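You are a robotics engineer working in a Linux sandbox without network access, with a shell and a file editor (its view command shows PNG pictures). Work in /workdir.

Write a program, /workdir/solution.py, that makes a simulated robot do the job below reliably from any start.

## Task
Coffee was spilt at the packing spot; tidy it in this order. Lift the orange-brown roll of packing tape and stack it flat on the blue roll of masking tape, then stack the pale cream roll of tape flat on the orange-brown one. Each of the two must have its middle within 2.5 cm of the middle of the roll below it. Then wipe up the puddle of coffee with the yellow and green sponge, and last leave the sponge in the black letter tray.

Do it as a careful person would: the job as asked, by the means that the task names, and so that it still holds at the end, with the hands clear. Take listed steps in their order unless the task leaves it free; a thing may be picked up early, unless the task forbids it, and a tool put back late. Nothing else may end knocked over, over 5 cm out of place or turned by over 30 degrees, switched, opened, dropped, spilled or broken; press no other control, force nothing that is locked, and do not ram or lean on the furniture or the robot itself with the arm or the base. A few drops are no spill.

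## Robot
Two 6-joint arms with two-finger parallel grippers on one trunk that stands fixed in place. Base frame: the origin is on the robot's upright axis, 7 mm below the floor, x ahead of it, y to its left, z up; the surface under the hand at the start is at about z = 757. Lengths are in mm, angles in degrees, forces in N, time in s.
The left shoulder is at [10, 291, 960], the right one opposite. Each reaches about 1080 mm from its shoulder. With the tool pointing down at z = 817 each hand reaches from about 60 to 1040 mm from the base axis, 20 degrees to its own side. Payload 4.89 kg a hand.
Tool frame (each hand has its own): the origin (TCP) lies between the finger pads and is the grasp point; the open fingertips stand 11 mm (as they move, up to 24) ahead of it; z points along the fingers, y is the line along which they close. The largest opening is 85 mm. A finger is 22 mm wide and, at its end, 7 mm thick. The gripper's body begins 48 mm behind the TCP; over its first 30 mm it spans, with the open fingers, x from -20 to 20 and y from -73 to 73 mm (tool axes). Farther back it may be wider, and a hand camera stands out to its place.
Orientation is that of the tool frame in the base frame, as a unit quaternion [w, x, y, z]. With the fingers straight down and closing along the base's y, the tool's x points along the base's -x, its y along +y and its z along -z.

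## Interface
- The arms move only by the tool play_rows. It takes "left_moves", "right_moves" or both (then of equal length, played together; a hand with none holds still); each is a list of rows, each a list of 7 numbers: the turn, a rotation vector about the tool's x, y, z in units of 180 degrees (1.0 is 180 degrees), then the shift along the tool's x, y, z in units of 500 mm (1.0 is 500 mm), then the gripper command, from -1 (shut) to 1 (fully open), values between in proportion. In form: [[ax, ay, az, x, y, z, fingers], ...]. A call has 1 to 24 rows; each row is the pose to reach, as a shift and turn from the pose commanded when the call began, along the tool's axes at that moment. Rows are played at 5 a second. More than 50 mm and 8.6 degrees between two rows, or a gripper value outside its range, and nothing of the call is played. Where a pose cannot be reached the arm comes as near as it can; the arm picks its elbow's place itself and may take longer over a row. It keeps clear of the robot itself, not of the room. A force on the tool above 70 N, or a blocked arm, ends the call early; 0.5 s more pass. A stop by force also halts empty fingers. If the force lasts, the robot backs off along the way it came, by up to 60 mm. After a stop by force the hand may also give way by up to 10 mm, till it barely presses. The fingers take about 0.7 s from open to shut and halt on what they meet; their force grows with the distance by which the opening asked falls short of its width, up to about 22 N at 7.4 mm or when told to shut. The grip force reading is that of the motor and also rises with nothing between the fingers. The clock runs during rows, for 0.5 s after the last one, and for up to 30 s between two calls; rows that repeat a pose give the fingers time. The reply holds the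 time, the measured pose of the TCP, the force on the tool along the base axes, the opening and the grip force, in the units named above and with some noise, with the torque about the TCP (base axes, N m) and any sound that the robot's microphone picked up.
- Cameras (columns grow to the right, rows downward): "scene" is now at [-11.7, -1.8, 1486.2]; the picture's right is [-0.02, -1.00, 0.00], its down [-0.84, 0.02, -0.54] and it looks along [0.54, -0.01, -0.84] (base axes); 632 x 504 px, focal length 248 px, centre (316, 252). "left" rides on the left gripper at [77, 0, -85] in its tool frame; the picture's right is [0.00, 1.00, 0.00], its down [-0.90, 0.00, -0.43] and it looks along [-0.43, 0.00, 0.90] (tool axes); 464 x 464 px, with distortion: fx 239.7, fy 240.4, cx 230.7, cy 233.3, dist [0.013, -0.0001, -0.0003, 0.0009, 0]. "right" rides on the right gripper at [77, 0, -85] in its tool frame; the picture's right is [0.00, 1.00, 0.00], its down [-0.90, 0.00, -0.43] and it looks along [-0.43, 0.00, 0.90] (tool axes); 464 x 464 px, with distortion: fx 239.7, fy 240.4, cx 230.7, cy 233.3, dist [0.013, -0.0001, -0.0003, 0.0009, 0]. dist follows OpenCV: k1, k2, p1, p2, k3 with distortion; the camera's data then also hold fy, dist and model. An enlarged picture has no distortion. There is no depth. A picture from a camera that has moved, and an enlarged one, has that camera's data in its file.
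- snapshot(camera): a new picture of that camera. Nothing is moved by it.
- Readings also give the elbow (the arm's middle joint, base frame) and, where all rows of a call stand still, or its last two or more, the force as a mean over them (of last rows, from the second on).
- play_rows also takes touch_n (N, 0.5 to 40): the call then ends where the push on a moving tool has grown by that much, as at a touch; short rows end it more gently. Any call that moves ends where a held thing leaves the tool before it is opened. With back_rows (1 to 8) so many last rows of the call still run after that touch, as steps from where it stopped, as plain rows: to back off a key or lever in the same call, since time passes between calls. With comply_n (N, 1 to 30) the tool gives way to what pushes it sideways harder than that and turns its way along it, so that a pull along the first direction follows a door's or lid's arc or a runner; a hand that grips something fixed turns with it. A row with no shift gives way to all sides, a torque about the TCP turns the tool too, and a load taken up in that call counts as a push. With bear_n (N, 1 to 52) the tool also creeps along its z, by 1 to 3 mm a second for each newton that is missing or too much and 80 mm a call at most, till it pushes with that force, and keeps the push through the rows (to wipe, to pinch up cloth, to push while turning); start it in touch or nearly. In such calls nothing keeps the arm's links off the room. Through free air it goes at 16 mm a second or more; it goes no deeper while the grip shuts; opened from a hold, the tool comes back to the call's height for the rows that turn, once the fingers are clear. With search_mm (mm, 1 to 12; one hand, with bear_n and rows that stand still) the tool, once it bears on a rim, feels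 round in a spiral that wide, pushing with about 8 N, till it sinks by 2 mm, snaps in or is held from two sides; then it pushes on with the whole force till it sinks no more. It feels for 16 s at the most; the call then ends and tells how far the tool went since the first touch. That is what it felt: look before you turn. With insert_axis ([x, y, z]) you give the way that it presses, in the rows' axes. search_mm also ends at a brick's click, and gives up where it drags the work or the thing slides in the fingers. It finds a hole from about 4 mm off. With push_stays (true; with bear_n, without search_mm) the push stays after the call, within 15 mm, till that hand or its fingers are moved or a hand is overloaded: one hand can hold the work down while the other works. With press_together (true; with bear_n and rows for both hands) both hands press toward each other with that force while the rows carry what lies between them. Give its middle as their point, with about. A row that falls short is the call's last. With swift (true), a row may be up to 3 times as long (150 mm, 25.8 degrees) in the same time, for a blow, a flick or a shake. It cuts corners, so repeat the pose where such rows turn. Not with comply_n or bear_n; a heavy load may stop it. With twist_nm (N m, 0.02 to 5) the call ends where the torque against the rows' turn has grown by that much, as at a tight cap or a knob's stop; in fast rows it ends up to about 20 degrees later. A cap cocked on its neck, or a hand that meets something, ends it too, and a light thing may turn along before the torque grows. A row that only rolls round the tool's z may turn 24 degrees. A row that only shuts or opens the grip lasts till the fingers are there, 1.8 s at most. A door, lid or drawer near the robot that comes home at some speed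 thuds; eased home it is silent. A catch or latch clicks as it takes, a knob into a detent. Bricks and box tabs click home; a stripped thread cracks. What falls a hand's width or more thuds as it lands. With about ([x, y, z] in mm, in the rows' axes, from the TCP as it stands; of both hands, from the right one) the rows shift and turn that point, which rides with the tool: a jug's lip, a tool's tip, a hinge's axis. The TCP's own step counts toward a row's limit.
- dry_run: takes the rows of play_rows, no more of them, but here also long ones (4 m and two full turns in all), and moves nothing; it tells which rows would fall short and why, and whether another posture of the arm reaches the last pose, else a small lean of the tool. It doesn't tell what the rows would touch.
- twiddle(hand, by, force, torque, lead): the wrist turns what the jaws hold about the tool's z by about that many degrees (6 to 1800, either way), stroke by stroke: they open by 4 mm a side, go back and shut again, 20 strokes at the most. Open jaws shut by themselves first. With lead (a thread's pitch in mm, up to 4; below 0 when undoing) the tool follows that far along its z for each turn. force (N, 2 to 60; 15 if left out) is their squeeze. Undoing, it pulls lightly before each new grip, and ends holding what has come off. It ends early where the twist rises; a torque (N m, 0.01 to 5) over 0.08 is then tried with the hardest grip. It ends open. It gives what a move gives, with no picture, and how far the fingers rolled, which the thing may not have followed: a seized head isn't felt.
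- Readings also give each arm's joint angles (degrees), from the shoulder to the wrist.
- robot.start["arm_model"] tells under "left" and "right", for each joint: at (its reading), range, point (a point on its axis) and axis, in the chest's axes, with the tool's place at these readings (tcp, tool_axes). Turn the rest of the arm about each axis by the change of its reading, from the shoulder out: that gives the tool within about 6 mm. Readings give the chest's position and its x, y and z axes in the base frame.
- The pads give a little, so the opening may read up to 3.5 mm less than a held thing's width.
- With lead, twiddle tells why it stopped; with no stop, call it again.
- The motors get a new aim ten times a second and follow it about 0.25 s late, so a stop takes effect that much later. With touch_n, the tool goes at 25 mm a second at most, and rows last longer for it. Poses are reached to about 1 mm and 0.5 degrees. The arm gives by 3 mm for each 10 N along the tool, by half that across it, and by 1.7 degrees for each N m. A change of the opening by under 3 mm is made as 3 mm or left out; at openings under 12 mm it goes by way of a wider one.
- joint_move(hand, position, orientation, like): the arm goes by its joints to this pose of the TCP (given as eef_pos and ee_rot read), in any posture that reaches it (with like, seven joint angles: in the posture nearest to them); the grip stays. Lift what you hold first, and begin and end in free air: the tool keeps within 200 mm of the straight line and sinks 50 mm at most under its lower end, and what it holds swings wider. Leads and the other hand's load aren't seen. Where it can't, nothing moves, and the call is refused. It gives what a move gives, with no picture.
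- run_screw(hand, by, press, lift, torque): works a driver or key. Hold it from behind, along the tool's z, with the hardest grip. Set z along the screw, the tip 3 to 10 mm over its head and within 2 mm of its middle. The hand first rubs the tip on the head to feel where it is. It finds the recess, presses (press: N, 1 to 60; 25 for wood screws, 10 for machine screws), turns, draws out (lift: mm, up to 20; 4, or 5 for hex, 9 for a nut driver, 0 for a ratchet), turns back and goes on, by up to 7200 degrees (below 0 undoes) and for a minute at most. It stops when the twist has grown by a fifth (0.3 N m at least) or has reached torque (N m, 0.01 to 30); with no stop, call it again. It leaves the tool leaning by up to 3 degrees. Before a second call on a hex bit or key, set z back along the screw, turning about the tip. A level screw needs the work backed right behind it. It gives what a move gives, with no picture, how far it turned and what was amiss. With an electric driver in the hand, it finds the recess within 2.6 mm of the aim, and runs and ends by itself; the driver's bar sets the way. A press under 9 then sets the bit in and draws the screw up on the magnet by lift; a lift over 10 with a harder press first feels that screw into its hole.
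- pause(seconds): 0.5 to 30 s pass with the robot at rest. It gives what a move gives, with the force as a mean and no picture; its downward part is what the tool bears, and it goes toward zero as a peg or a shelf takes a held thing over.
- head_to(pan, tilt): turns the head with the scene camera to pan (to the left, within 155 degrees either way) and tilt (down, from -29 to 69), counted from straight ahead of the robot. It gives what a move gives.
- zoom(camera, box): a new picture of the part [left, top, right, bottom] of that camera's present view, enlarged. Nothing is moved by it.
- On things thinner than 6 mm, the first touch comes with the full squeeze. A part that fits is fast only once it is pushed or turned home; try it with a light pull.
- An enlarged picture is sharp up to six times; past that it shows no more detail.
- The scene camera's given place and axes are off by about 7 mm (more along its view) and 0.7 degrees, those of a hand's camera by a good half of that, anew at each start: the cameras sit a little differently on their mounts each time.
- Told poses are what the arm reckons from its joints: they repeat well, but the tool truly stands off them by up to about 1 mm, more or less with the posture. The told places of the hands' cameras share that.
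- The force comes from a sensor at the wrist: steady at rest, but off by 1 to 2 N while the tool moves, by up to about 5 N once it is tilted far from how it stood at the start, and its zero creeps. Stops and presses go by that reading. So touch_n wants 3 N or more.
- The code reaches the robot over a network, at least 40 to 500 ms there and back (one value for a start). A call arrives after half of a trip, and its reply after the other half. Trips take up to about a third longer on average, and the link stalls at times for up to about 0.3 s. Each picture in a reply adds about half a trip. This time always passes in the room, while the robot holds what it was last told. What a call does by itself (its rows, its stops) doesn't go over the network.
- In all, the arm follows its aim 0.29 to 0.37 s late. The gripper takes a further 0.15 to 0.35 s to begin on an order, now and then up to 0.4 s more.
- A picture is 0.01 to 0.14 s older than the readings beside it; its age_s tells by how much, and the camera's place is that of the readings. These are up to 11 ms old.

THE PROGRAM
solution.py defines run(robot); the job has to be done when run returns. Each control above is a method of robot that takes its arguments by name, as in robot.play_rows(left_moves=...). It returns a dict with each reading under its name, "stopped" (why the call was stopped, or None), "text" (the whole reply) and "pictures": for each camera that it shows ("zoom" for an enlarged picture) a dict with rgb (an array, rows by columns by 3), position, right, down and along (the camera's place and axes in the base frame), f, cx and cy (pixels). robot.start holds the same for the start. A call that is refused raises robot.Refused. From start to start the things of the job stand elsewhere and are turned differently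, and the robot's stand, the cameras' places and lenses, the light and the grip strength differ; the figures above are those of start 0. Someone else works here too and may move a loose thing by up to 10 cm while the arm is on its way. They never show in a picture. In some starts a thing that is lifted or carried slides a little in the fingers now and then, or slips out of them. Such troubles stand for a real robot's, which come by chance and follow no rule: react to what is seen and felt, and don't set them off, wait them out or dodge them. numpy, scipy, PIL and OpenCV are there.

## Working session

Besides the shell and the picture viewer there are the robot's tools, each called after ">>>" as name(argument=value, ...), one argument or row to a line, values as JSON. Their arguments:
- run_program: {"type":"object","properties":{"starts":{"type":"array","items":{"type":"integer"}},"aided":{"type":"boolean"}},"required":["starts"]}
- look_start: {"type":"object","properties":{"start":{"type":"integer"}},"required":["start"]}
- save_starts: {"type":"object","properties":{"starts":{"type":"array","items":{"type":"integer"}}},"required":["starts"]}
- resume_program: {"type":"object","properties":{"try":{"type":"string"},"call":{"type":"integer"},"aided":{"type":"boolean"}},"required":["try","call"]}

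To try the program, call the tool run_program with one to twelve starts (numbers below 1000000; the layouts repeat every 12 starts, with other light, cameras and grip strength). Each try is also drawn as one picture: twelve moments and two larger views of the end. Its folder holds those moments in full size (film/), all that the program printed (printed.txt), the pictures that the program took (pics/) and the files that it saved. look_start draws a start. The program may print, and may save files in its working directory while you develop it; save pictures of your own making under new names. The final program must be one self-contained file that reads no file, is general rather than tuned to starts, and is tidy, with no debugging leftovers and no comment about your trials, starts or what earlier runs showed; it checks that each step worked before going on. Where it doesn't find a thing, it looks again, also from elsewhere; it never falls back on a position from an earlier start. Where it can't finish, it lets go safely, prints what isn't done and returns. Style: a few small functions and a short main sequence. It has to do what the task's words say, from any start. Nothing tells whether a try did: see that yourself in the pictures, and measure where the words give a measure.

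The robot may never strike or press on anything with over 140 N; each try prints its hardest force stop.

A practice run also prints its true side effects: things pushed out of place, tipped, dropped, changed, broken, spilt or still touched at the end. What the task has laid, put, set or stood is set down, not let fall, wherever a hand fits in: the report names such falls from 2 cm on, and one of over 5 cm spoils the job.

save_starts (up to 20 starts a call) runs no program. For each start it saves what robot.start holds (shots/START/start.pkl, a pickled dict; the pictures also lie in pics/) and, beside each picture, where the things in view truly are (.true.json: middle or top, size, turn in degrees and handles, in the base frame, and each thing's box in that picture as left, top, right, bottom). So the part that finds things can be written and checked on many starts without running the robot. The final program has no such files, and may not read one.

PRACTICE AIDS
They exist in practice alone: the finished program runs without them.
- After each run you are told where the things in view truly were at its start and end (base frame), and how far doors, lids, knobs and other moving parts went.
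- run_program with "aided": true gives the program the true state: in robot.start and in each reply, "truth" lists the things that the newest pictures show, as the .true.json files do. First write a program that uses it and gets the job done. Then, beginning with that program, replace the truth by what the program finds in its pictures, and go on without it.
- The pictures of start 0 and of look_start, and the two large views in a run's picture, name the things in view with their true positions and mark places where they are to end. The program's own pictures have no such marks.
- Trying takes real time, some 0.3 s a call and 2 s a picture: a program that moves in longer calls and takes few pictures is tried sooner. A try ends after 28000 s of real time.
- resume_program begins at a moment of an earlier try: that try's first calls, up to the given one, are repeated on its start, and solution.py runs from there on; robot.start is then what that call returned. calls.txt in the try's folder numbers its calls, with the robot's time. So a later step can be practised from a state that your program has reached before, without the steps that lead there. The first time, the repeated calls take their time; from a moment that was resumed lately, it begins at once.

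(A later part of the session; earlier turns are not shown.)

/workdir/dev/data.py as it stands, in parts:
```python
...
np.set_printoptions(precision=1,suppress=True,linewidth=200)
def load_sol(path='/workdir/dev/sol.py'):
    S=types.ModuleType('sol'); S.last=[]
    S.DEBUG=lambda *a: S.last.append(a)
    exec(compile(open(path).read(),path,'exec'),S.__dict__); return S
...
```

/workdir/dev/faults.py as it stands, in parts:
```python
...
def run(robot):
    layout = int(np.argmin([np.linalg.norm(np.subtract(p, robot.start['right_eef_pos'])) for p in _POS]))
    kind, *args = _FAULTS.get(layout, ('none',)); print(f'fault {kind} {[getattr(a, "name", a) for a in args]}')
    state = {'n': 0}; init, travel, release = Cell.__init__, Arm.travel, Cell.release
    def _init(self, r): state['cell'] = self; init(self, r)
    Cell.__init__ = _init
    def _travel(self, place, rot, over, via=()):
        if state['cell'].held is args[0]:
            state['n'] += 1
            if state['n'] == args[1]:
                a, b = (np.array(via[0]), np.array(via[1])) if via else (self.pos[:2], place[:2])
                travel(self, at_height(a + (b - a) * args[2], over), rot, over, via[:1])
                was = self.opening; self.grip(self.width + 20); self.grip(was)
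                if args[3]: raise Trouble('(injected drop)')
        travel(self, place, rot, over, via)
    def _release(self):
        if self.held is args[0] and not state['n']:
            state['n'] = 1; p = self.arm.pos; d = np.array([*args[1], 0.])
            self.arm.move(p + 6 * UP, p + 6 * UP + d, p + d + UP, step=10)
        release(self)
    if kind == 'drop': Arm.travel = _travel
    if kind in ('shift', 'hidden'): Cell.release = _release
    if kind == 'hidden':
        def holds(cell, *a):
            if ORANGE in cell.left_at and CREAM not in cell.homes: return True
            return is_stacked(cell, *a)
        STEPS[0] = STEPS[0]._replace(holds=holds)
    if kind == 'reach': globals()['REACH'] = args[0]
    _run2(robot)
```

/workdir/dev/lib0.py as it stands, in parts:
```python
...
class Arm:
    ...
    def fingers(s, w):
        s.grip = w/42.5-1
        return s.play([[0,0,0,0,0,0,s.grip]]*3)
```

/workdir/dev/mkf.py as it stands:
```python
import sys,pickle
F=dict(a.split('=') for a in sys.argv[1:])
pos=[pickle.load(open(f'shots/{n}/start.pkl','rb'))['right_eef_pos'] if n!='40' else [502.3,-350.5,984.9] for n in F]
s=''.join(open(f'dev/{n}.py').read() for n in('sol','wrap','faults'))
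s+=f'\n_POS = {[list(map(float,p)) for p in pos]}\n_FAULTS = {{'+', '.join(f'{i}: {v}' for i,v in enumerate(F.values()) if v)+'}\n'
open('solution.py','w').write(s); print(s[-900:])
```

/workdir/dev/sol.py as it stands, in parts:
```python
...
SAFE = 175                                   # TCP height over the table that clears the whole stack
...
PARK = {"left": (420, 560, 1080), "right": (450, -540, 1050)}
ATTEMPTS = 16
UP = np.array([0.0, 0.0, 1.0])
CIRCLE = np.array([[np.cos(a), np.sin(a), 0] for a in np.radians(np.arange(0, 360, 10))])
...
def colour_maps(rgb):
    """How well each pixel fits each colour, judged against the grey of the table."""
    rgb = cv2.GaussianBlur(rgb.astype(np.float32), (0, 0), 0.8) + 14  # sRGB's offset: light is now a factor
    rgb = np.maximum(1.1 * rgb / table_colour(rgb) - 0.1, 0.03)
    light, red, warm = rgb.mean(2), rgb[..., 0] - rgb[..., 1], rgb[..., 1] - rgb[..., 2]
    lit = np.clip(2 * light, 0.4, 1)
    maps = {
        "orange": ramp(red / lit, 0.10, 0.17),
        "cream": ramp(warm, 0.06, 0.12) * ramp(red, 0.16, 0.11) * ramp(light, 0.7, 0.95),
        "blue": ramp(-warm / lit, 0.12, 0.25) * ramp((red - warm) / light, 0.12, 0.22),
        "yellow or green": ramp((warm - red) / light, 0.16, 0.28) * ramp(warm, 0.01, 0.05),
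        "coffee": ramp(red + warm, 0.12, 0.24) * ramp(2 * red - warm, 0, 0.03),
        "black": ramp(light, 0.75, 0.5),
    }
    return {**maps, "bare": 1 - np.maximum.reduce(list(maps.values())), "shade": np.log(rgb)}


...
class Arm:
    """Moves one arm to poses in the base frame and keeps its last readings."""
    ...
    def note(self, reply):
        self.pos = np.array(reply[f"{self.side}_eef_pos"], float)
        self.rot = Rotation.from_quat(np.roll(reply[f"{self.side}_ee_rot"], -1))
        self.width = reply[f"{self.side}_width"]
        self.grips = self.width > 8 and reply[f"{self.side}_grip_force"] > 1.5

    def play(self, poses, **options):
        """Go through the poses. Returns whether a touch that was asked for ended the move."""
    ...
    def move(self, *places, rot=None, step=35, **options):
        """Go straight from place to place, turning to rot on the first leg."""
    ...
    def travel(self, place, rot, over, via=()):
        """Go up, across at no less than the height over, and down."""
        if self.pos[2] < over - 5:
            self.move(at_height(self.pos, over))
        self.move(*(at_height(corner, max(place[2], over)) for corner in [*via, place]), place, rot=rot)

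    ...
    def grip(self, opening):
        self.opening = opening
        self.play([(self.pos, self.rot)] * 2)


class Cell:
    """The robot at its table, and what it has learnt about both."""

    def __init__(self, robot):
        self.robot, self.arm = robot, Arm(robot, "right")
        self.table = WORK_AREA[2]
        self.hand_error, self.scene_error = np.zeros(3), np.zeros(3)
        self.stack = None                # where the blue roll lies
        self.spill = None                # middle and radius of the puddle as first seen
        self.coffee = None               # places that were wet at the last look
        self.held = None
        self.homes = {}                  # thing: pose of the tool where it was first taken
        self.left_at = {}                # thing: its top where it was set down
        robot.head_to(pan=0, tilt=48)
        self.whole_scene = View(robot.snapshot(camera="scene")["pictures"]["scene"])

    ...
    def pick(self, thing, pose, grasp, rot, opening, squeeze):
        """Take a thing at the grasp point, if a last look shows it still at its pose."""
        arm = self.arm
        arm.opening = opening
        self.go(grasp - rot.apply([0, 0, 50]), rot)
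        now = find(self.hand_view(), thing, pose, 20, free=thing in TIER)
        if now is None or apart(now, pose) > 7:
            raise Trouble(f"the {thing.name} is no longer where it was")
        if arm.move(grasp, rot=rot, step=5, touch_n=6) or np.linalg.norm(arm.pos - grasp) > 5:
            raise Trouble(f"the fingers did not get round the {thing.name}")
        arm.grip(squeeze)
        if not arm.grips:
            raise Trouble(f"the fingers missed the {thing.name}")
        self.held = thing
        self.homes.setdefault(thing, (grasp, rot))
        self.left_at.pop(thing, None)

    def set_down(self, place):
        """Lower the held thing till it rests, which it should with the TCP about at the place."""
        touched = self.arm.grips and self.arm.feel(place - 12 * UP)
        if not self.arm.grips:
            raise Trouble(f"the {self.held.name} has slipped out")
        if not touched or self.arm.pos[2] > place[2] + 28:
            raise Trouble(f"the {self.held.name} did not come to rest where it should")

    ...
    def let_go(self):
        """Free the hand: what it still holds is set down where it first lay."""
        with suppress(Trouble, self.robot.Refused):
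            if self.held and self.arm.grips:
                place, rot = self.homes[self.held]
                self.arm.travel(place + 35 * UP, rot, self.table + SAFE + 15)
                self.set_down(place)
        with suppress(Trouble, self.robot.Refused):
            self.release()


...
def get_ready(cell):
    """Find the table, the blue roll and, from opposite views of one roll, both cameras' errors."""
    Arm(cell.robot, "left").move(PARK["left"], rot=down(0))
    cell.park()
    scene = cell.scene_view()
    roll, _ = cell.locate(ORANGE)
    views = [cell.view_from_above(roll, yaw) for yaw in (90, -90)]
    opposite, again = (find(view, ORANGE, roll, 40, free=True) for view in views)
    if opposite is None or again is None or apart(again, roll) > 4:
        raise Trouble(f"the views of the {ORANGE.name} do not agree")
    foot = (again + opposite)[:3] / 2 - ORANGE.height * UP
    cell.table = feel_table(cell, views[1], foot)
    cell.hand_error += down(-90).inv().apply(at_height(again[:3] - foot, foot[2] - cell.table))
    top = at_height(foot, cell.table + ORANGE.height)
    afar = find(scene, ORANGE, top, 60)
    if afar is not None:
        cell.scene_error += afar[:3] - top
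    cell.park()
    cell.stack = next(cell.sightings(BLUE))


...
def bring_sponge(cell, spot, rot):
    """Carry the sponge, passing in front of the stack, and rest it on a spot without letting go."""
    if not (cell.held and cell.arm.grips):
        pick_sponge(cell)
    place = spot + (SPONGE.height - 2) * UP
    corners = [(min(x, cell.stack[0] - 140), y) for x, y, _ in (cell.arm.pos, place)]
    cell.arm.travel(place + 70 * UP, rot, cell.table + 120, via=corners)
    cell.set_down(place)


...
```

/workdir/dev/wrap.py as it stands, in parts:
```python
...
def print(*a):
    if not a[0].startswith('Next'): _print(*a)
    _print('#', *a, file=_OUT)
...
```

View /workdir/pics/m.png

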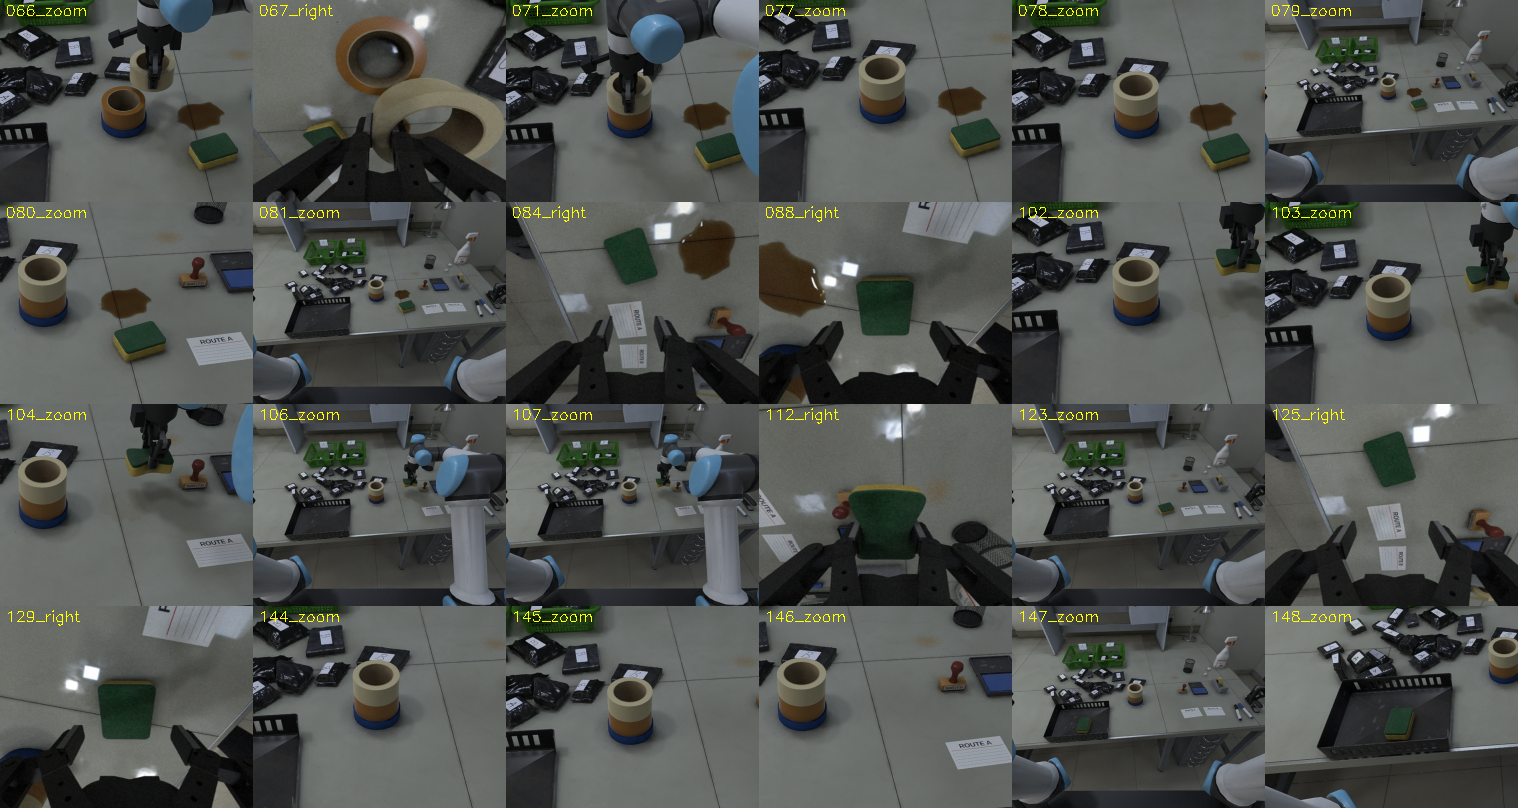

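View /workdir/pics/m2.png

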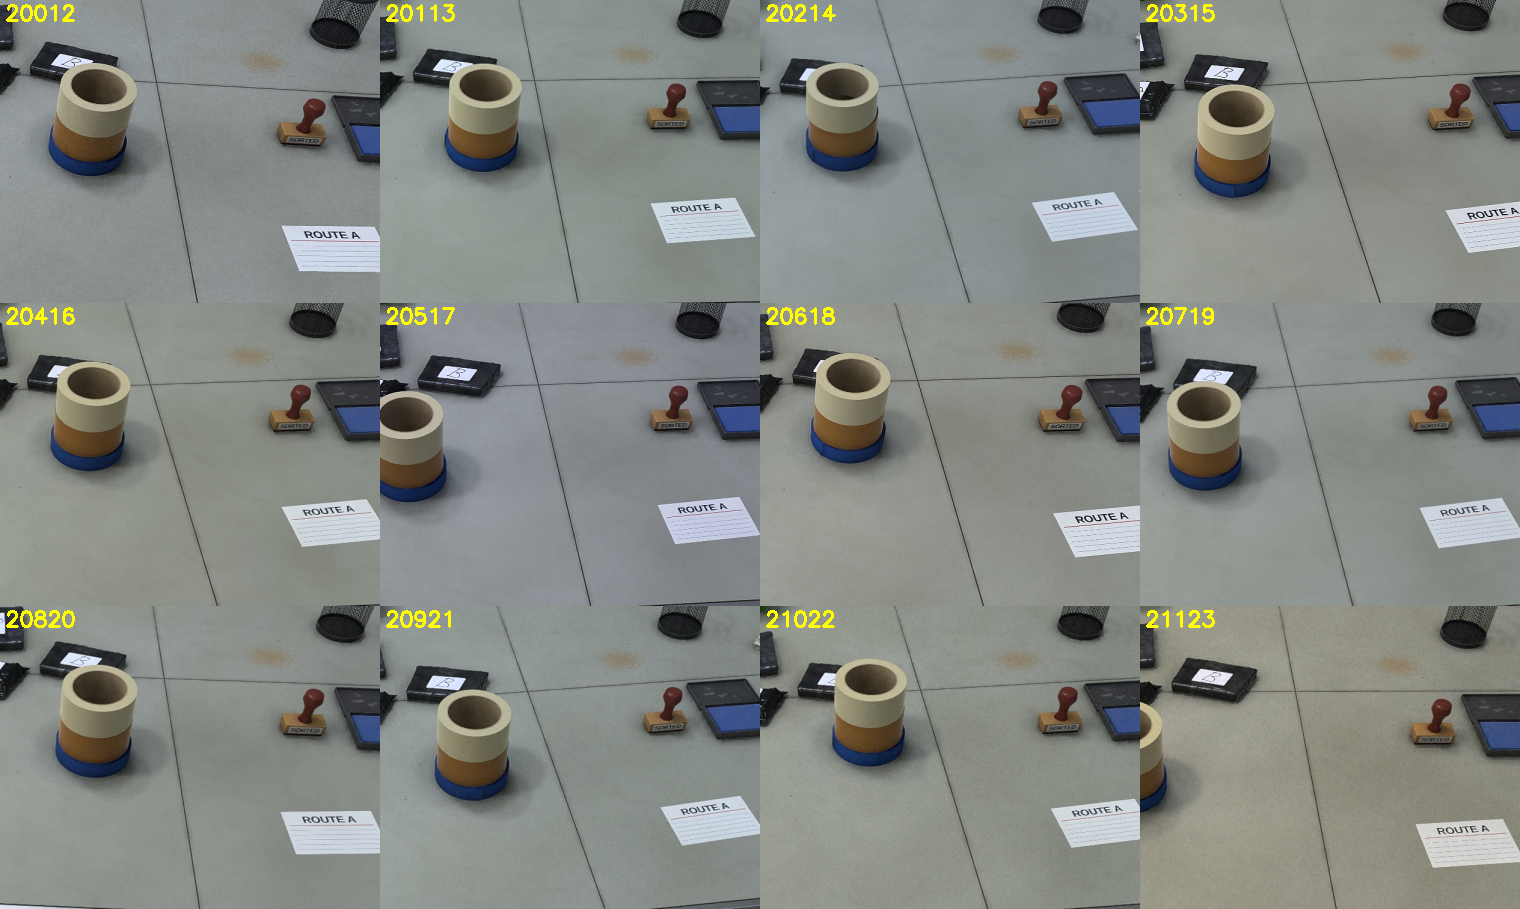

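```bash
cd /workdir; python - <<'EOF'
import glob,re,numpy as np
E=[]
for r in sorted(glob.glob('runs/008_*')+glob.glob('runs/010_*')+glob.glob('runs/013_*')):
    v=[(float(m[1]),float(m[2])) for l in open(r+'/trace.txt') if (m:=re.search(r' w ([\d.]+) g ([\d.]+)',l))]
    k=[i for i in range(30,len(v)) if v[i-1][0]>84 and 40<v[i][0]<62 and v[i][1]>1]
    E+=[g for w,g in v if w>65]
    if k: print(r[-11:],'roll',[x for x in v if 8<x[0]<20][:1],' '.join(f'{w:.1f}/{g:.1f}' for w,g in v[k[0]:k[0]+15]))
print(np.percentile(E,[50,90,99,100]))
EOF
```

```text
008_start15 roll [(17.1, 29.7)] 45.2/7.9 45.2/5.6 45.2/5.9 45.5/6.6 45.5/6.9 45.5/7.2 45.5/7.9 45.5/7.2 45.2/5.8 45.2/5.7 45.2/6.0 45.2/7.0 73.1/0.0 73.1/0.0 73.1/0.0
008_start22 roll [(16.8, 44.5)] 45.8/7.9 45.5/6.2 45.5/5.7 45.5/5.7 45.5/7.1 45.8/8.1 45.8/7.5 45.8/7.5 45.8/7.5 45.5/5.9 45.5/5.5 45.5/5.9 45.5/7.0 73.5/0.1 73.5/0.1
008_start23 roll [(17.3, 41.7)] 46.4/7.2 46.0/5.5 46.0/5.6 46.0/6.4 46.4/8.4 46.4/7.8 46.4/7.5 46.4/7.1 46.0/5.3 46.0/5.6 46.0/5.9 46.0/6.6 73.9/0.0 73.9/0.0 73.9/0.2
008_start24 roll [(15.5, 43.6)] 46.1/7.7 45.6/6.1 45.6/5.6 46.1/7.2 46.1/7.4 46.1/7.4 46.1/8.0 45.6/6.2 45.6/5.2 45.6/5.8 46.1/6.5 74.8/0.0 74.8/0.0 74.8/0.1 74.8/0.1
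008_start25 roll [(14.8, 37.9)] 46.0/7.2 45.6/5.9 45.6/5.4 45.6/5.9 46.0/7.3 46.0/7.7 46.0/7.3 46.0/7.6 45.6/5.9 45.6/5.9 45.6/6.0 46.0/6.8 74.0/0.0 74.0/0.1 74.0/0.0
008_start26 roll [(17.1, 41.2)] 45.5/7.2 45.1/5.7 45.1/5.9 45.5/6.7 45.5/7.6 45.5/7.5 45.5/7.4 45.5/7.1 45.1/6.1 45.1/5.7 45.1/6.0 45.5/6.7 73.5/0.0 73.5/0.0 73.5/0.1
008_start28 roll [(14.4, 30.9)] 46.0/7.7 45.1/6.1 45.1/5.9 45.6/6.8 46.0/7.5 46.0/7.4 46.0/7.2 46.0/7.6 45.1/5.8 45.1/5.5 45.1/5.7 45.6/6.9 73.6/0.1 73.6/0.1 73.6/0.1
008_start29 roll [(16.5, 21.4)] 46.5/7.3 45.6/5.8 45.6/5.1 45.6/5.0 45.9/6.9 46.5/7.2 46.5/6.8 46.5/7.8 46.5/7.3 45.6/5.3 45.6/5.9 45.6/5.4 45.9/6.8 74.1/0.1 74.1/0.0
008_start30 roll [(16.3, 44.9)] 45.9/7.6 45.6/5.9 45.6/6.0 45.6/5.9 45.9/7.1 45.9/7.2 45.9/7.4 45.9/7.5 45.9/7.4 45.6/5.8 45.6/5.6 45.6/6.0 45.9/7.2 74.1/0.0 74.1/0.0
008_start32 roll [(17.3, 33.5)] 46.4/7.4 45.4/6.4 45.4/5.7 46.1/6.3 46.4/7.5 46.4/7.4 46.4/7.1 45.4/5.6 45.4/5.9 45.4/5.8 46.1/7.0 73.9/0.0 73.9/0.2 73.9/0.1 73.9/0.1
008_start33 roll [(17.2, 39.8)] 45.6/7.9 45.2/5.5 45.2/5.8 45.6/6.9 45.6/7.7 45.6/7.3 45.6/7.4 45.6/7.2 45.2/5.1 45.2/5.9 45.2/5.5 45.6/7.3 73.7/0.0 73.7/0.0 73.7/0.0
010_start31 roll [(15.6, 39.8)] 46.0/7.4 45.5/5.8 45.5/5.4 46.0/6.6 46.0/8.0 46.0/7.8 46.3/7.6 46.0/7.6 45.5/6.0 45.5/5.6 45.5/5.5 46.0/6.5 74.1/0.0 74.1/0.1 74.1/0.1
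010_start34 roll [(16.8, 31.9)] 46.0/7.3 45.6/5.6 45.6/6.1 45.6/5.5 46.0/7.1 46.0/7.6 46.0/7.6 46.0/7.9 46.0/7.7 45.6/5.4 45.6/5.9 45.6/5.7 46.0/6.7 74.1/0.1 74.1/0.1
010_start35 roll [(17.2, 42.9)] 45.6/8.0 45.2/5.8 45.2/6.0 45.6/6.6 45.6/7.5 46.0/7.4 45.6/7.8 45.2/5.8 45.2/5.5 45.2/5.8 45.6/6.8 73.6/0.0 73.6/0.0 73.6/0.0 73.6/0.1
010_start36 roll [(16.0, 20.4)] 47.2/7.2 46.4/5.5 46.4/6.2 46.8/5.7 47.2/7.0 47.2/7.6 47.2/7.0 47.2/7.2 46.4/5.2 46.4/5.7 46.4/5.7 46.8/7.0 74.8/0.0 74.8/0.0 74.8/0.0
010_start37 roll [(14.8, 33.3)] 45.2/7.8 44.8/6.2 44.8/6.3 44.8/6.0 45.2/7.0 45.6/7.9 45.6/7.9 45.6/7.3 44.8/5.7 44.8/6.1 44.8/5.1 45.2/7.1 73.2/0.0 73.2/0.1 73.2/0.1
010_start39 roll [(14.8, 35.1)] 46.4/7.2 46.0/5.8 46.0/5.4 45.6/7.4 45.6/7.5 45.6/7.1 45.6/7.5 45.6/7.2 45.2/5.8 45.2/5.5 45.2/6.0 45.6/7.3 73.6/0.0 73.6/0.1 73.6/0.1
010_start40 roll [(14.8, 24.4)] 45.6/7.3 45.6/6.3 45.6/5.8 65.5/0.1 44.5/0.2 44.5/0.1 44.5/0.2 72.4/0.0 72.4/0.2 72.4/0.1 72.4/0.0 72.4/0.0 46.4/0.1 46.4/0.0 16.7/25.0
010_start41 roll [(16.8, 42.9)] 44.8/7.7 44.5/5.2 44.5/6.4 44.5/5.1 44.8/6.7 45.2/7.7 45.2/8.2 45.2/8.2 45.2/7.5 44.5/5.8 44.5/5.6 44.5/5.8 44.8/7.0 72.8/0.0 72.8/0.1
010_start42 roll [(16.5, 44.8)] 45.5/7.7 45.2/6.2 45.2/5.9 45.2/5.7 45.5/7.4 45.5/7.6 45.5/7.7 45.5/7.9 45.5/8.2 45.2/5.8 45.2/6.3 45.2/6.0 45.5/7.0 73.7/0.0 73.7/0.1
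010_start44 roll [(17.2, 38.5)] 44.8/7.5 45.2/6.0 45.2/6.1 45.5/7.1 46.0/8.0 46.0/7.2 46.0/7.5 45.2/5.4 45.2/5.8 45.2/6.1 45.5/7.0 73.5/0.0 73.5/0.1 73.5/0.2 73.5/0.0
010_start45 roll [(17.3, 31.5)] 46.4/7.4 46.0/5.5 46.0/5.6 46.0/6.6 46.4/7.4 46.4/8.1 46.4/7.4 46.0/5.8 46.0/5.8 46.0/5.8 46.0/6.8 73.9/0.0 73.9/0.2 73.9/0.0 73.9/0.1
13_start103 roll [(15.7, 42.9)] 46.1/7.0 45.5/5.6 45.5/5.5 46.1/6.2 46.1/7.8 46.1/7.7 46.1/7.5 46.1/7.9 45.5/5.5 45.5/5.6 45.5/5.8 65.5/0.0 43.5/0.1 43.5/0.1 43.5/0.0
13_start104 roll [(17.2, 35.0)] 46.4/7.4 46.0/5.8 46.0/5.8 46.4/6.3 46.4/7.8 46.4/7.8 46.4/7.5 46.0/5.9 46.0/5.6 46.0/5.8 66.0/0.1 43.9/0.2 72.0/0.0 72.0/0.0 72.0/0.0
13_start106 roll [(16.8, 38.5)] 45.5/7.8 45.2/5.7 45.2/5.5 45.2/6.3 45.5/7.0 45.5/8.0 45.5/7.9 45.5/7.6 45.2/6.0 45.2/5.8 45.2/5.8 45.2/6.5 73.2/0.1 73.2/0.0 73.2/0.0
13_start117 roll [(15.2, 39.2)] 45.3/7.9 45.0/6.4 45.0/5.5 45.3/6.5 45.3/7.7 45.3/8.0 45.3/7.6 45.3/7.5 45.0/6.5 45.0/5.8 45.0/5.4 45.3/6.8 73.2/0.1 73.2/0.0 73.2/0.1
13_start121 roll [(15.2, 28.9)] 43.5/8.6 43.2/6.3 43.2/6.5 43.2/5.8 43.2/6.8 43.5/8.0 43.5/7.5 43.5/8.1 43.2/6.3 43.2/6.8 43.2/6.4 63.2/0.0 44.0/0.0 72.0/0.1 72.0/0.1
13_start123 roll [(17.2, 24.1)] 46.8/7.3 46.4/5.2 46.4/5.7 46.8/6.1 47.3/7.7 47.3/7.7 47.3/7.3 46.4/5.7 46.4/5.4 46.4/5.6 46.8/5.9 75.7/0.1 75.7/0.0 75.7/0.0 75.7/0.0
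13_start124 roll [(14.7, 34.8)] 46.0/7.3 45.5/5.5 45.5/6.0 46.0/6.5 46.0/7.8 46.0/7.9 46.0/7.7 45.5/5.9 45.5/5.4 45.5/5.8 46.0/7.3 73.9/0.0 73.9/0.1 73.9/0.1 73.9/0.0
13_start131 roll [(17.2, 34.4)] 45.6/7.0 45.1/5.7 45.1/5.8 65.1/0.0 44.1/0.0 72.0/0.1 72.0/0.0 72.0/0.1 72.0/0.1 85.3/0.0 85.3/0.2 85.3/0.1 46.0/7.5 45.1/5.3 45.1/6.4
013_start38 roll [(17.1, 21.7)] 45.9/8.1 45.6/5.7 45.6/5.9 45.9/6.9 46.5/7.3 46.5/7.7 46.5/7.6 46.5/7.4 45.6/5.7 45.6/5.4 45.6/5.7 45.9/7.4 74.1/0.1 74.1/0.1 74.1/0.0
013_start40 roll [(14.8, 24.8)] 45.6/7.8 45.6/5.6 45.6/5.9 46.0/6.6 46.4/7.4 46.4/7.4 46.0/7.6 45.6/5.1 45.6/5.0 45.6/5.9 46.0/6.5 73.9/0.0 73.9/0.1 73.9/0.0 73.9/0.0
[0.1 0.1 0.2 0.3]
```

```bash
cd /workdir; cat > solution.py <<'EOF'
def run(robot):
    def show(r): print(r['time_s'], r['right_eef_pos'], r['right_width'], r['right_grip_force'], r['stopped'], r['text'].split('head pan')[1])
    show(robot.start)
    for _ in range(3): show(robot.pause(seconds=0.5))
    for _ in range(2): show(robot.play_rows(right_moves=[[0,0,0,0,0,-0.02,44/42.5-1]]*2))
EOF
```

```text
(no output)
```

>>> resume_program(
  try="015_start20719",
  call=79,
)

```text
start 20719: the program ran to its end; ended at 180 s after 5 calls; force stops 0; side effects: sponge is still touched; picture: runs/016_start20719/film.png
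truly, at the start (base frame, mm): roll of packing tape middle [516.0, -99.0, 778.0], turned -13.0 degrees; masking tape middle [767.0, 17.0, 766.0], turned -55.0 degrees; roll of packing tape middle [591.0, 75.0, 778.0], turned 162.0 degrees; sponge middle [656.0, -189.0, 770.0]; docket tray middle [559.0, 350.0, 786.0], turned 5.0 degrees; docket middle [648.0, -365.0, 754.0], turned -81.0 degrees; 10 by 8 by 4 cm soft parcel middle [818.0, 310.0, 772.0], turned -49.0 degrees; 13 by 6 by 4 cm bundled parcel middle [731.0, 455.0, 776.0], turned -57.0 degrees; 9 by 9 by 4 cm bundled parcel middle [874.0, 232.0, 779.0], turned -8.0 degrees; rubber stamp middle [857.0, -346.0, 792.0], turned -85.0 degrees; 9 by 7 by 4 cm soft parcel middle [894.0, 379.0, 787.0], turned -18.0 degrees; docket middle [663.0, -525.0, 754.0], turned -88.0 degrees; 15 by 10 by 3 cm soft parcel middle [917.0, 308.0, 769.0], turned -75.0 degrees; 10 by 6 by 3 cm soft parcel middle [906.0, 135.0, 768.0], turned -19.0 degrees; 11 by 7 by 5 cm bundled parcel middle [788.0, 526.0, 782.0], turned -138.0 degrees; 11 by 7 by 3 cm soft parcel middle [834.0, 491.0, 767.0], turned -128.0 degrees
truly, at the end (base frame, mm): roll of packing tape middle [766.0, 17.0, 803.0], turned -58.0 degrees; masking tape middle [767.0, 17.0, 766.0], turned -55.0 degrees; roll of packing tape middle [765.0, 17.0, 851.0], turned 132.0 degrees; sponge middle [830.0, -221.0, 871.0]; docket tray middle [559.0, 350.0, 786.0], turned 5.0 degrees; rubber stamp middle [857.0, -346.0, 792.0], turned -85.0 degrees; docket middle [648.0, -365.0, 754.0], turned -81.0 degrees; ink pad middle [899.0, -473.0, 762.0], turned -85.0 degrees; 13 by 8 by 2 cm boxed parcel middle [966.0, 1.0, 763.0], turned -101.0 degrees; docket middle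 [663.0, -525.0, 754.0], turned -88.0 degrees; 10 by 6 by 3 cm soft parcel middle [906.0, 135.0, 768.0], turned -19.0 degrees; pen pot middle [1148.0, -451.0, 803.0], turned -85.0 degrees; 13 by 6 by 4 cm bundled parcel middle [731.0, 455.0, 776.0], turned -57.0 degrees
truly, parts that move: top drawer slides from 0 (shut) to 315 (open) mm: 0 at the start, 0 to 0 on the way, 0 at the end
174.2 [829.9, -221.2, 870.6] 53.6 0.9 None , tilt: [0.0, 48.0]
175.3 [829.9, -220.9, 870.6] 45.6 5.8 None , tilt: [0.0, 48.0]
176.6 [829.9, -220.8, 870.6] 45.6 5.5 None , tilt: [0.0, 48.0]
177.8 [829.9, -220.8, 870.6] 45.6 5.4 None , tilt: [0.0, 48.0]
179.1 [830.2, -220.8, 880.4] 45.6 5.4 None , tilt: [0.0, 48.0]
180.3 [830.1, -220.9, 890.2] 45.6 5.7 None , tilt: [0.0, 48.0]
```

```bash
cd /workdir; python - <<'EOF'
s=open('dev/sol.py').read()
def rep(a,b):
    global s
    assert s.count(a)==1,a
    s=s.replace(a,b)
rep("self.grips = self.width > 8","self.squeezing = self.width > 8")
rep("""        self.play([(self.pos, self.rot)] * 2)
""","""        self.play([(self.pos, self.rot)] * 2)

    def grips(self):
        \"\"\"Whether a thing is between the fingers. A slack grip is first renewed: it may only have slid.\"\"\"
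        if not self.squeezing:
            self.grip(self.opening)
        return self.squeezing
""")
rep("if not arm.grips:","if not arm.grips():")
rep("touched = self.arm.grips and","touched = self.arm.grips() and")
rep("if not self.arm.grips:","if not self.arm.grips():")
rep("if self.held and self.arm.grips:","if self.held and self.arm.grips():")
rep("cell.held and cell.arm.grips)","cell.held and cell.arm.grips())")
rep("self.arm.travel(place + 35 * UP, rot, self.table + SAFE + 15)","self.arm.travel(place + 55 * UP, rot, self.table + SAFE + 15)")
open('dev/sol.py','w').write(s)
f=open('dev/faults.py').read()
f=f.replace("was = self.opening; self.grip(self.width + 20); self.grip(was)","was = self.opening; self.grip(self.width + (args[4] if len(args) > 4 else 20)); self.grip(was)")
f=f.replace("    if kind == 'reach'","""    if kind == 'slack':
        grips = Arm.grips
        def _grips(self):
            self.squeezing = False
            return grips(self)
        Arm.grips = _grips
    if kind == 'reach'""")
open('dev/faults.py','w').write(f)
EOF
grep -n "grips" dev/sol.py; python dev/mkf.py "100=('slack',)" "102=('drop',CREAM,1,0.8,False,8)" "105=('drop',CREAM,1,0.3,False,8)" "107=('drop',ORANGE,1,0.5,False,8)" "108=('drop',ORANGE,1,1.0,True,8)" "109=('drop',SPONGE,1,0.5,False,9)" | tail -1
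```

```text
242:    def grips(self):
331:        if not arm.grips():
339:        touched = self.arm.grips() and self.arm.feel(place - 12 * UP)
340:        if not self.arm.grips():
354:            if self.held and self.arm.grips():
501:    if not (cell.held and cell.arm.grips()):
```

>>> run_program(
  starts=[100,102,105,107,108,109],
  aided=true,
)

```text
start 100: the program ran to its end; ended at 217 s after 109 calls; force stops 0; side effects: none; picture: runs/017_start100/film.png
truly, at the start (base frame, mm): roll of packing tape middle [651.0, -182.0, 775.0], turned 104.0 degrees; masking tape middle [849.0, -136.0, 764.0], turned 108.0 degrees; roll of packing tape middle [668.0, -6.0, 775.0], turned -97.0 degrees; sponge middle [617.0, -324.0, 767.0]; docket tray middle [629.0, 248.0, 784.0], turned 2.0 degrees; docket middle [684.0, -471.0, 751.0], turned -84.0 degrees; 10 by 8 by 4 cm soft parcel middle [886.0, 195.0, 769.0], turned -52.0 degrees; 13 by 6 by 4 cm bundled parcel middle [806.0, 344.0, 773.0], turned -60.0 degrees; 9 by 9 by 4 cm bundled parcel middle [938.0, 115.0, 777.0], turned -11.0 degrees; 9 by 7 by 4 cm soft parcel middle [965.0, 261.0, 784.0], turned -20.0 degrees; docket middle [690.0, -630.0, 751.0], turned -91.0 degrees; 11 by 7 by 5 cm bundled parcel middle [866.0, 413.0, 780.0], turned -141.0 degrees; 10 by 6 by 3 cm soft parcel middle [966.0, 17.0, 765.0], turned -22.0 degrees; 15 by 10 by 3 cm soft parcel middle [985.0, 189.0, 766.0], turned -78.0 degrees
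truly, at the end (base frame, mm): roll of packing tape middle [848.0, -136.0, 800.0], turned 74.0 degrees; masking tape middle [849.0, -136.0, 764.0], turned 108.0 degrees; roll of packing tape middle [847.0, -136.0, 848.0], turned -126.0 degrees; sponge middle [627.0, 246.0, 771.0]; docket tray middle [629.0, 248.0, 784.0], turned 2.0 degrees; docket middle [684.0, -471.0, 751.0], turned -84.0 degrees; docket middle [690.0, -630.0, 751.0], turned -91.0 degrees; marker pen middle [666.0, -782.0, 760.0], turned -13.0 degrees
truly, parts that move: top drawer slides from 0 (shut) to 315 (open) mm: 0 at the start, 0 to 0 on the way, 0 at the end
fault slack []
All done.
cpu 5

start 102: the program ran to its end; ended at 600 s after 291 calls; force stops 0; side effects: tape roll tipped; tape roll was dropped, not set down; sponge was laid on the spill, not wiped over it; picture: runs/017_start102/film.png
truly, at the start (base frame, mm): roll of packing tape middle [665.0, -115.0, 773.0], turned 9.0 degrees; masking tape middle [854.0, -73.0, 761.0], turned -144.0 degrees; roll of packing tape middle [589.0, 18.0, 773.0], turned 167.0 degrees; sponge middle [580.0, -301.0, 765.0]; docket tray middle [613.0, 304.0, 781.0], turned 5.0 degrees; docket middle [698.0, -412.0, 749.0], turned -81.0 degrees; docket middle [712.0, -571.0, 749.0], turned -88.0 degrees
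truly, at the end (base frame, mm): roll of packing tape middle [853.0, -73.0, 798.0], turned -19.0 degrees; masking tape middle [854.0, -73.0, 761.0], turned -144.0 degrees; roll of packing tape middle [873.0, -325.0, 801.0], turned 112.0 degrees; sponge middle [580.0, -301.0, 765.0]; docket tray middle [613.0, 304.0, 781.0], turned 5.0 degrees
truly, parts that move: top drawer slides from 0 (shut) to 315 (open) mm: 0 at the start, 0 to 0 on the way, 0 at the end
fault drop ['cream roll', 1, 0.8, False, 8]
Setback: the cream roll has slipped out
Setback: the cream roll is not to be seen
Setback: the cream roll is not to be seen
Setback: the cream roll is not to be seen
Setback: the cream roll is not to be seen
Setback: the cream roll is not to be seen
Setback: the cream roll is not to be seen
Setback: the cream roll is not to be seen
Setback: the cream roll is not to be seen
Setback: the cream roll is not to be seen
Setback: the cream roll is not to be seen
Setback: the cream roll is not to be seen
Setback: the cream roll is not to be seen
Setback: the cream roll is not to be seen
Not done: stack the cream roll on the orange-brown one; wipe up the coffee; leave the sponge in the tray
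cpu 15

start 105: the program ran to its end; ended at 231 s after 120 calls; force stops 0; side effects: none; picture: runs/017_start105/film.png
truly, at the start (base frame, mm): roll of packing tape middle [556.0, -69.0, 771.0], turned 146.0 degrees; masking tape middle [754.0, 76.0, 760.0], turned -175.0 degrees; roll of packing tape middle [552.0, 73.0, 771.0], turned -86.0 degrees; sponge middle [671.0, -223.0, 763.0]; docket tray middle [588.0, 355.0, 780.0], turned 5.0 degrees; docket middle [671.0, -361.0, 747.0], turned -81.0 degrees; 10 by 8 by 4 cm soft parcel middle [847.0, 312.0, 765.0], turned -50.0 degrees; docket middle [684.0, -520.0, 747.0], turned -88.0 degrees; 9 by 9 by 4 cm bundled parcel middle [902.0, 234.0, 773.0], turned -8.0 degrees; 13 by 6 by 4 cm bundled parcel middle [761.0, 458.0, 769.0], turned -57.0 degrees; rubber stamp middle [881.0, -344.0, 785.0], turned -85.0 degrees; 10 by 6 by 3 cm soft parcel middle [934.0, 137.0, 761.0], turned -20.0 degrees; 9 by 7 by 4 cm soft parcel middle [923.0, 382.0, 780.0], turned -18.0 degrees; 15 by 10 by 3 cm soft parcel middle [946.0, 310.0, 762.0], turned -75.0 degrees; 11 by 7 by 5 cm bundled parcel middle [818.0, 529.0, 776.0], turned -138.0 degrees
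truly, at the end (base frame, mm): roll of packing tape middle [754.0, 77.0, 796.0], turned 117.0 degrees; masking tape middle [754.0, 76.0, 760.0], turned -175.0 degrees; roll of packing tape middle [753.0, 77.0, 844.0], turned 150.0 degrees; sponge middle [557.0, 307.0, 767.0]; docket tray middle [588.0, 355.0, 780.0], turned 5.0 degrees; docket middle [684.0, -520.0, 747.0], turned -88.0 degrees; marker pen middle [667.0, -672.0, 756.0], turned -10.0 degrees; docket middle [671.0, -361.0, 747.0], turned -81.0 degrees; marker pen middle [681.0, -731.0, 756.0], turned 11.0 degrees
truly, parts that move: top drawer slides from 0 (shut) to 315 (open) mm: 0 at the start, 0 to 0 on the way, 0 at the end
fault drop ['cream roll', 1, 0.3, False, 8]
Setback: the cream roll has slipped out
All done.
cpu 5

start 107: the program ran to its end; ended at 222 s after 119 calls; force stops 0; side effects: none; picture: runs/017_start107/film.png
truly, at the start (base frame, mm): roll of packing tape middle [551.0, -156.0, 779.0], turned 93.0 degrees; masking tape middle [716.0, -79.0, 768.0], turned -93.0 degrees; roll of packing tape middle [484.0, -10.0, 779.0], turned 69.0 degrees; sponge middle [602.0, -300.0, 772.0]; docket tray middle [527.0, 273.0, 788.0], turned 4.0 degrees; rubber stamp middle [813.0, -429.0, 793.0], turned -86.0 degrees; docket middle [603.0, -444.0, 755.0], turned -82.0 degrees; ink pad middle [851.0, -557.0, 763.0], turned -86.0 degrees; 10 by 8 by 4 cm soft parcel middle [786.0, 228.0, 773.0], turned -50.0 degrees; 13 by 6 by 4 cm bundled parcel middle [701.0, 374.0, 777.0], turned -58.0 degrees; docket middle [614.0, -604.0, 755.0], turned -89.0 degrees; 9 by 9 by 4 cm bundled parcel middle [840.0, 149.0, 781.0], turned -9.0 degrees
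truly, at the end (base frame, mm): roll of packing tape middle [719.0, -74.0, 804.0], turned 45.0 degrees; masking tape middle [720.0, -74.0, 768.0], turned -91.0 degrees; roll of packing tape middle [719.0, -76.0, 852.0], turned 9.0 degrees; sponge middle [532.0, 272.0, 776.0]; docket tray middle [527.0, 273.0, 788.0], turned 4.0 degrees; docket middle [614.0, -604.0, 755.0], turned -89.0 degrees; docket middle [603.0, -444.0, 755.0], turned -82.0 degrees; marker pen middle [595.0, -755.0, 764.0], turned -11.0 degrees; marker pen middle [609.0, -814.0, 764.0], turned 10.0 degrees; 10 by 3 by 7 cm boxed parcel middle [732.0, 505.0, 788.0], turned -156.0 degrees
truly, parts that move: top drawer slides from 0 (shut) to 315 (open) mm: 0 at the start, 0 to 0 on the way, 0 at the end
fault drop ['orange-brown roll', 1, 0.5, False, 8]
Setback: the orange-brown roll has slipped out
All done.
cpu 5

start 108: the program ran to its end; ended at 236 s after 124 calls; force stops 0; side effects: none; picture: runs/017_start108/film.png
truly, at the start (base frame, mm): roll of packing tape middle [540.0, -151.0, 765.0], turned -101.0 degrees; masking tape middle [785.0, -135.0, 754.0], turned 45.0 degrees; roll of packing tape middle [576.0, -8.0, 765.0], turned 69.0 degrees; sponge middle [514.0, -372.0, 758.0]; docket tray middle [637.0, 267.0, 774.0], turned -3.0 degrees; docket middle [626.0, -453.0, 741.0], turned -89.0 degrees; 13 by 6 by 4 cm bundled parcel middle [823.0, 347.0, 763.0], turned -65.0 degrees; 10 by 8 by 4 cm soft parcel middle [889.0, 191.0, 759.0], turned -57.0 degrees; docket middle [618.0, -613.0, 741.0], turned -96.0 degrees; rubber stamp middle [836.0, -464.0, 779.0], turned -93.0 degrees; 9 by 9 by 4 cm bundled parcel middle [933.0, 107.0,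 767.0], turned -16.0 degrees; 11 by 7 by 5 cm bundled parcel middle [888.0, 410.0, 770.0], turned -146.0 degrees
truly, at the end (base frame, mm): roll of packing tape middle [780.0, -127.0, 790.0], turned 175.0 degrees; masking tape middle [785.0, -134.0, 754.0], turned 46.0 degrees; roll of packing tape middle [779.0, -127.0, 838.0], turned 25.0 degrees; sponge middle [624.0, 255.0, 762.0]; docket tray middle [637.0, 267.0, 774.0], turned -3.0 degrees; docket middle [618.0, -613.0, 741.0], turned -96.0 degrees; docket middle [626.0, -453.0, 741.0], turned -89.0 degrees; marker pen middle [580.0, -761.0, 750.0], turned -18.0 degrees; marker pen middle [587.0, -822.0, 750.0], turned 3.0 degrees
truly, parts that move: top drawer slides from 0 (shut) to 315 (open) mm: 0 at the start, 0 to 0 on the way, 0 at the end
fault drop ['orange-brown roll', 1, 1.0, True, 8]
Setback: (injected drop)
Setback: the cream roll is no longer where it was
All done.
cpu 6

start 109: the program ran to its end; ended at 198 s after 99 calls; force stops 0; side effects: none; picture: runs/017_start109/film.png
truly, at the start (base frame, mm): roll of packing tape middle [599.0, -113.0, 769.0], turned 166.0 degrees; masking tape middle [821.0, -79.0, 757.0], turned 179.0 degrees; roll of packing tape middle [643.0, 48.0, 769.0], turned 8.0 degrees; sponge middle [755.0, -393.0, 761.0]; docket tray middle [625.0, 332.0, 777.0], turned 1.0 degrees; docket middle [667.0, -387.0, 745.0], turned -85.0 degrees; 10 by 8 by 4 cm soft parcel middle [881.0, 275.0, 763.0], turned -53.0 degrees; 13 by 6 by 4 cm bundled parcel middle [803.0, 425.0, 767.0], turned -61.0 degrees; 9 by 9 by 4 cm bundled parcel middle [931.0, 194.0, 770.0], turned -12.0 degrees; docket middle [671.0, -547.0, 745.0],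 turned -92.0 degrees
truly, at the end (base frame, mm): roll of packing tape middle [820.0, -79.0, 794.0], turned 135.0 degrees; masking tape middle [821.0, -79.0, 757.0], turned 179.0 degrees; roll of packing tape middle [819.0, -79.0, 842.0], turned -22.0 degrees; sponge middle [596.0, 280.0, 765.0]; docket tray middle [625.0, 332.0, 777.0], turned 1.0 degrees; docket middle [671.0, -547.0, 745.0], turned -92.0 degrees; marker pen middle [644.0, -698.0, 754.0], turned -14.0 degrees; docket middle [667.0, -387.0, 745.0], turned -85.0 degrees; marker pen middle [656.0, -758.0, 754.0], turned 7.0 degrees
truly, parts that move: top drawer slides from 0 (shut) to 315 (open) mm: 0 at the start, 0 to 0 on the way, 0 at the end; stapler arm turns from 0 (shut) to 9 (open) degrees: -0 at the start, -0 to -0 on the way, -0 at the end; second drawer slides from 0 (shut) to 315 (open) mm: 0 at the start, 0 to 0 on the way, 0 at the end
fault drop ['sponge', 1, 0.5, False, 9]
All done.
cpu 5
```

```bash
cd /workdir; python - <<'EOF'
s=open('dev/sol.py').read()
def rep(a,b):
    global s
    assert s.count(a)==1,a
    s=s.replace(a,b)
rep('self.robot, self.arm = robot, Arm(robot, "right")','self.robot, self.arm, self.idle_arm = robot, Arm(robot, "right"), Arm(robot, "left")')
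rep('Arm(cell.robot, "left").move(','cell.idle_arm.move(')
rep("ATTEMPTS = 16\n","ATTEMPTS = 13                                # rounds of checking and doing, for the whole job\nSRGB_OFFSET = 14                             # with it added, light and colour cast are plain factors\n")
rep("+ 14  # sRGB's offset: light is now a factor","+ SRGB_OFFSET")
open('dev/sol.py','w').write(s)
EOF
cp dev/sol.py solution.py; python -m pyflakes solution.py 2>&1 | head; python -c "import solution"; wc -l solution.py; awk 'length>118' solution.py; grep -nE "open\(|pickle|DEBUG|truth|start [0-9]" solution.py; sed -n 1,40p solution.py
```

```text
python3.13: No module named pyflakes
578 solution.py
"""Stack two rolls of tape on a third, wipe up the coffee and leave the sponge in the tray.

The right hand does the work. Between the steps, and at the end, the head camera checks all of
them in order, and the first one that does not hold is done next.
Lengths are in mm, angles in degrees, places in the base frame. The pose of a thing is
[x, y, z of the middle of its top, tilt about x, tilt about y, yaw].
"""
from collections import namedtuple
from contextlib import suppress
from functools import partial
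from itertools import chain, dropwhile

import cv2
import numpy as np
from scipy.spatial.distance import cdist
from scipy.spatial.transform import Rotation

Thing = namedtuple("Thing", "name colour half height")  # half: radius, or half the sides
BLUE = Thing("blue roll", "blue", 55.5, 25)
ORANGE = Thing("orange-brown roll", "orange", 52, 48)
CREAM = Thing("cream roll", "cream", 52, 48)
SPONGE = Thing("sponge", "yellow or green", (47, 32), 32)
TRAY = Thing("letter tray", "black", (127, 172), 65)
TIER = {BLUE: 25, ORANGE: 73, CREAM: 121}    # tops of the stacked rolls over the table
BORE, WALL = 37.6, 44.5                      # from a roll's axis to its wall, and to the wall's middle
TIP = 24                                     # shut fingertips ahead of the TCP
SAFE = 175                                   # TCP height over the table that clears the whole stack
WORK_AREA, WORK_SIZE = np.array([700.0, 0.0, 757.0]), (300, 600)
REACH_CENTRE, REACH = (60, -420), 885        # of the right hand pointing down
PARK = {"left": (420, 560, 1080), "right": (450, -540, 1050)}
ATTEMPTS = 13                                # rounds of checking and doing, for the whole job
SRGB_OFFSET = 14                             # with it added, light and colour cast are plain factors
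UP = np.array([0.0, 0.0, 1.0])
CIRCLE = np.array([[np.cos(a), np.sin(a), 0] for a in np.radians(np.arange(0, 360, 10))])
SQUARE = CIRCLE / np.abs(CIRCLE).max(1, keepdims=True)


class Trouble(Exception):
    """A step did not work and has to be begun again."""
```

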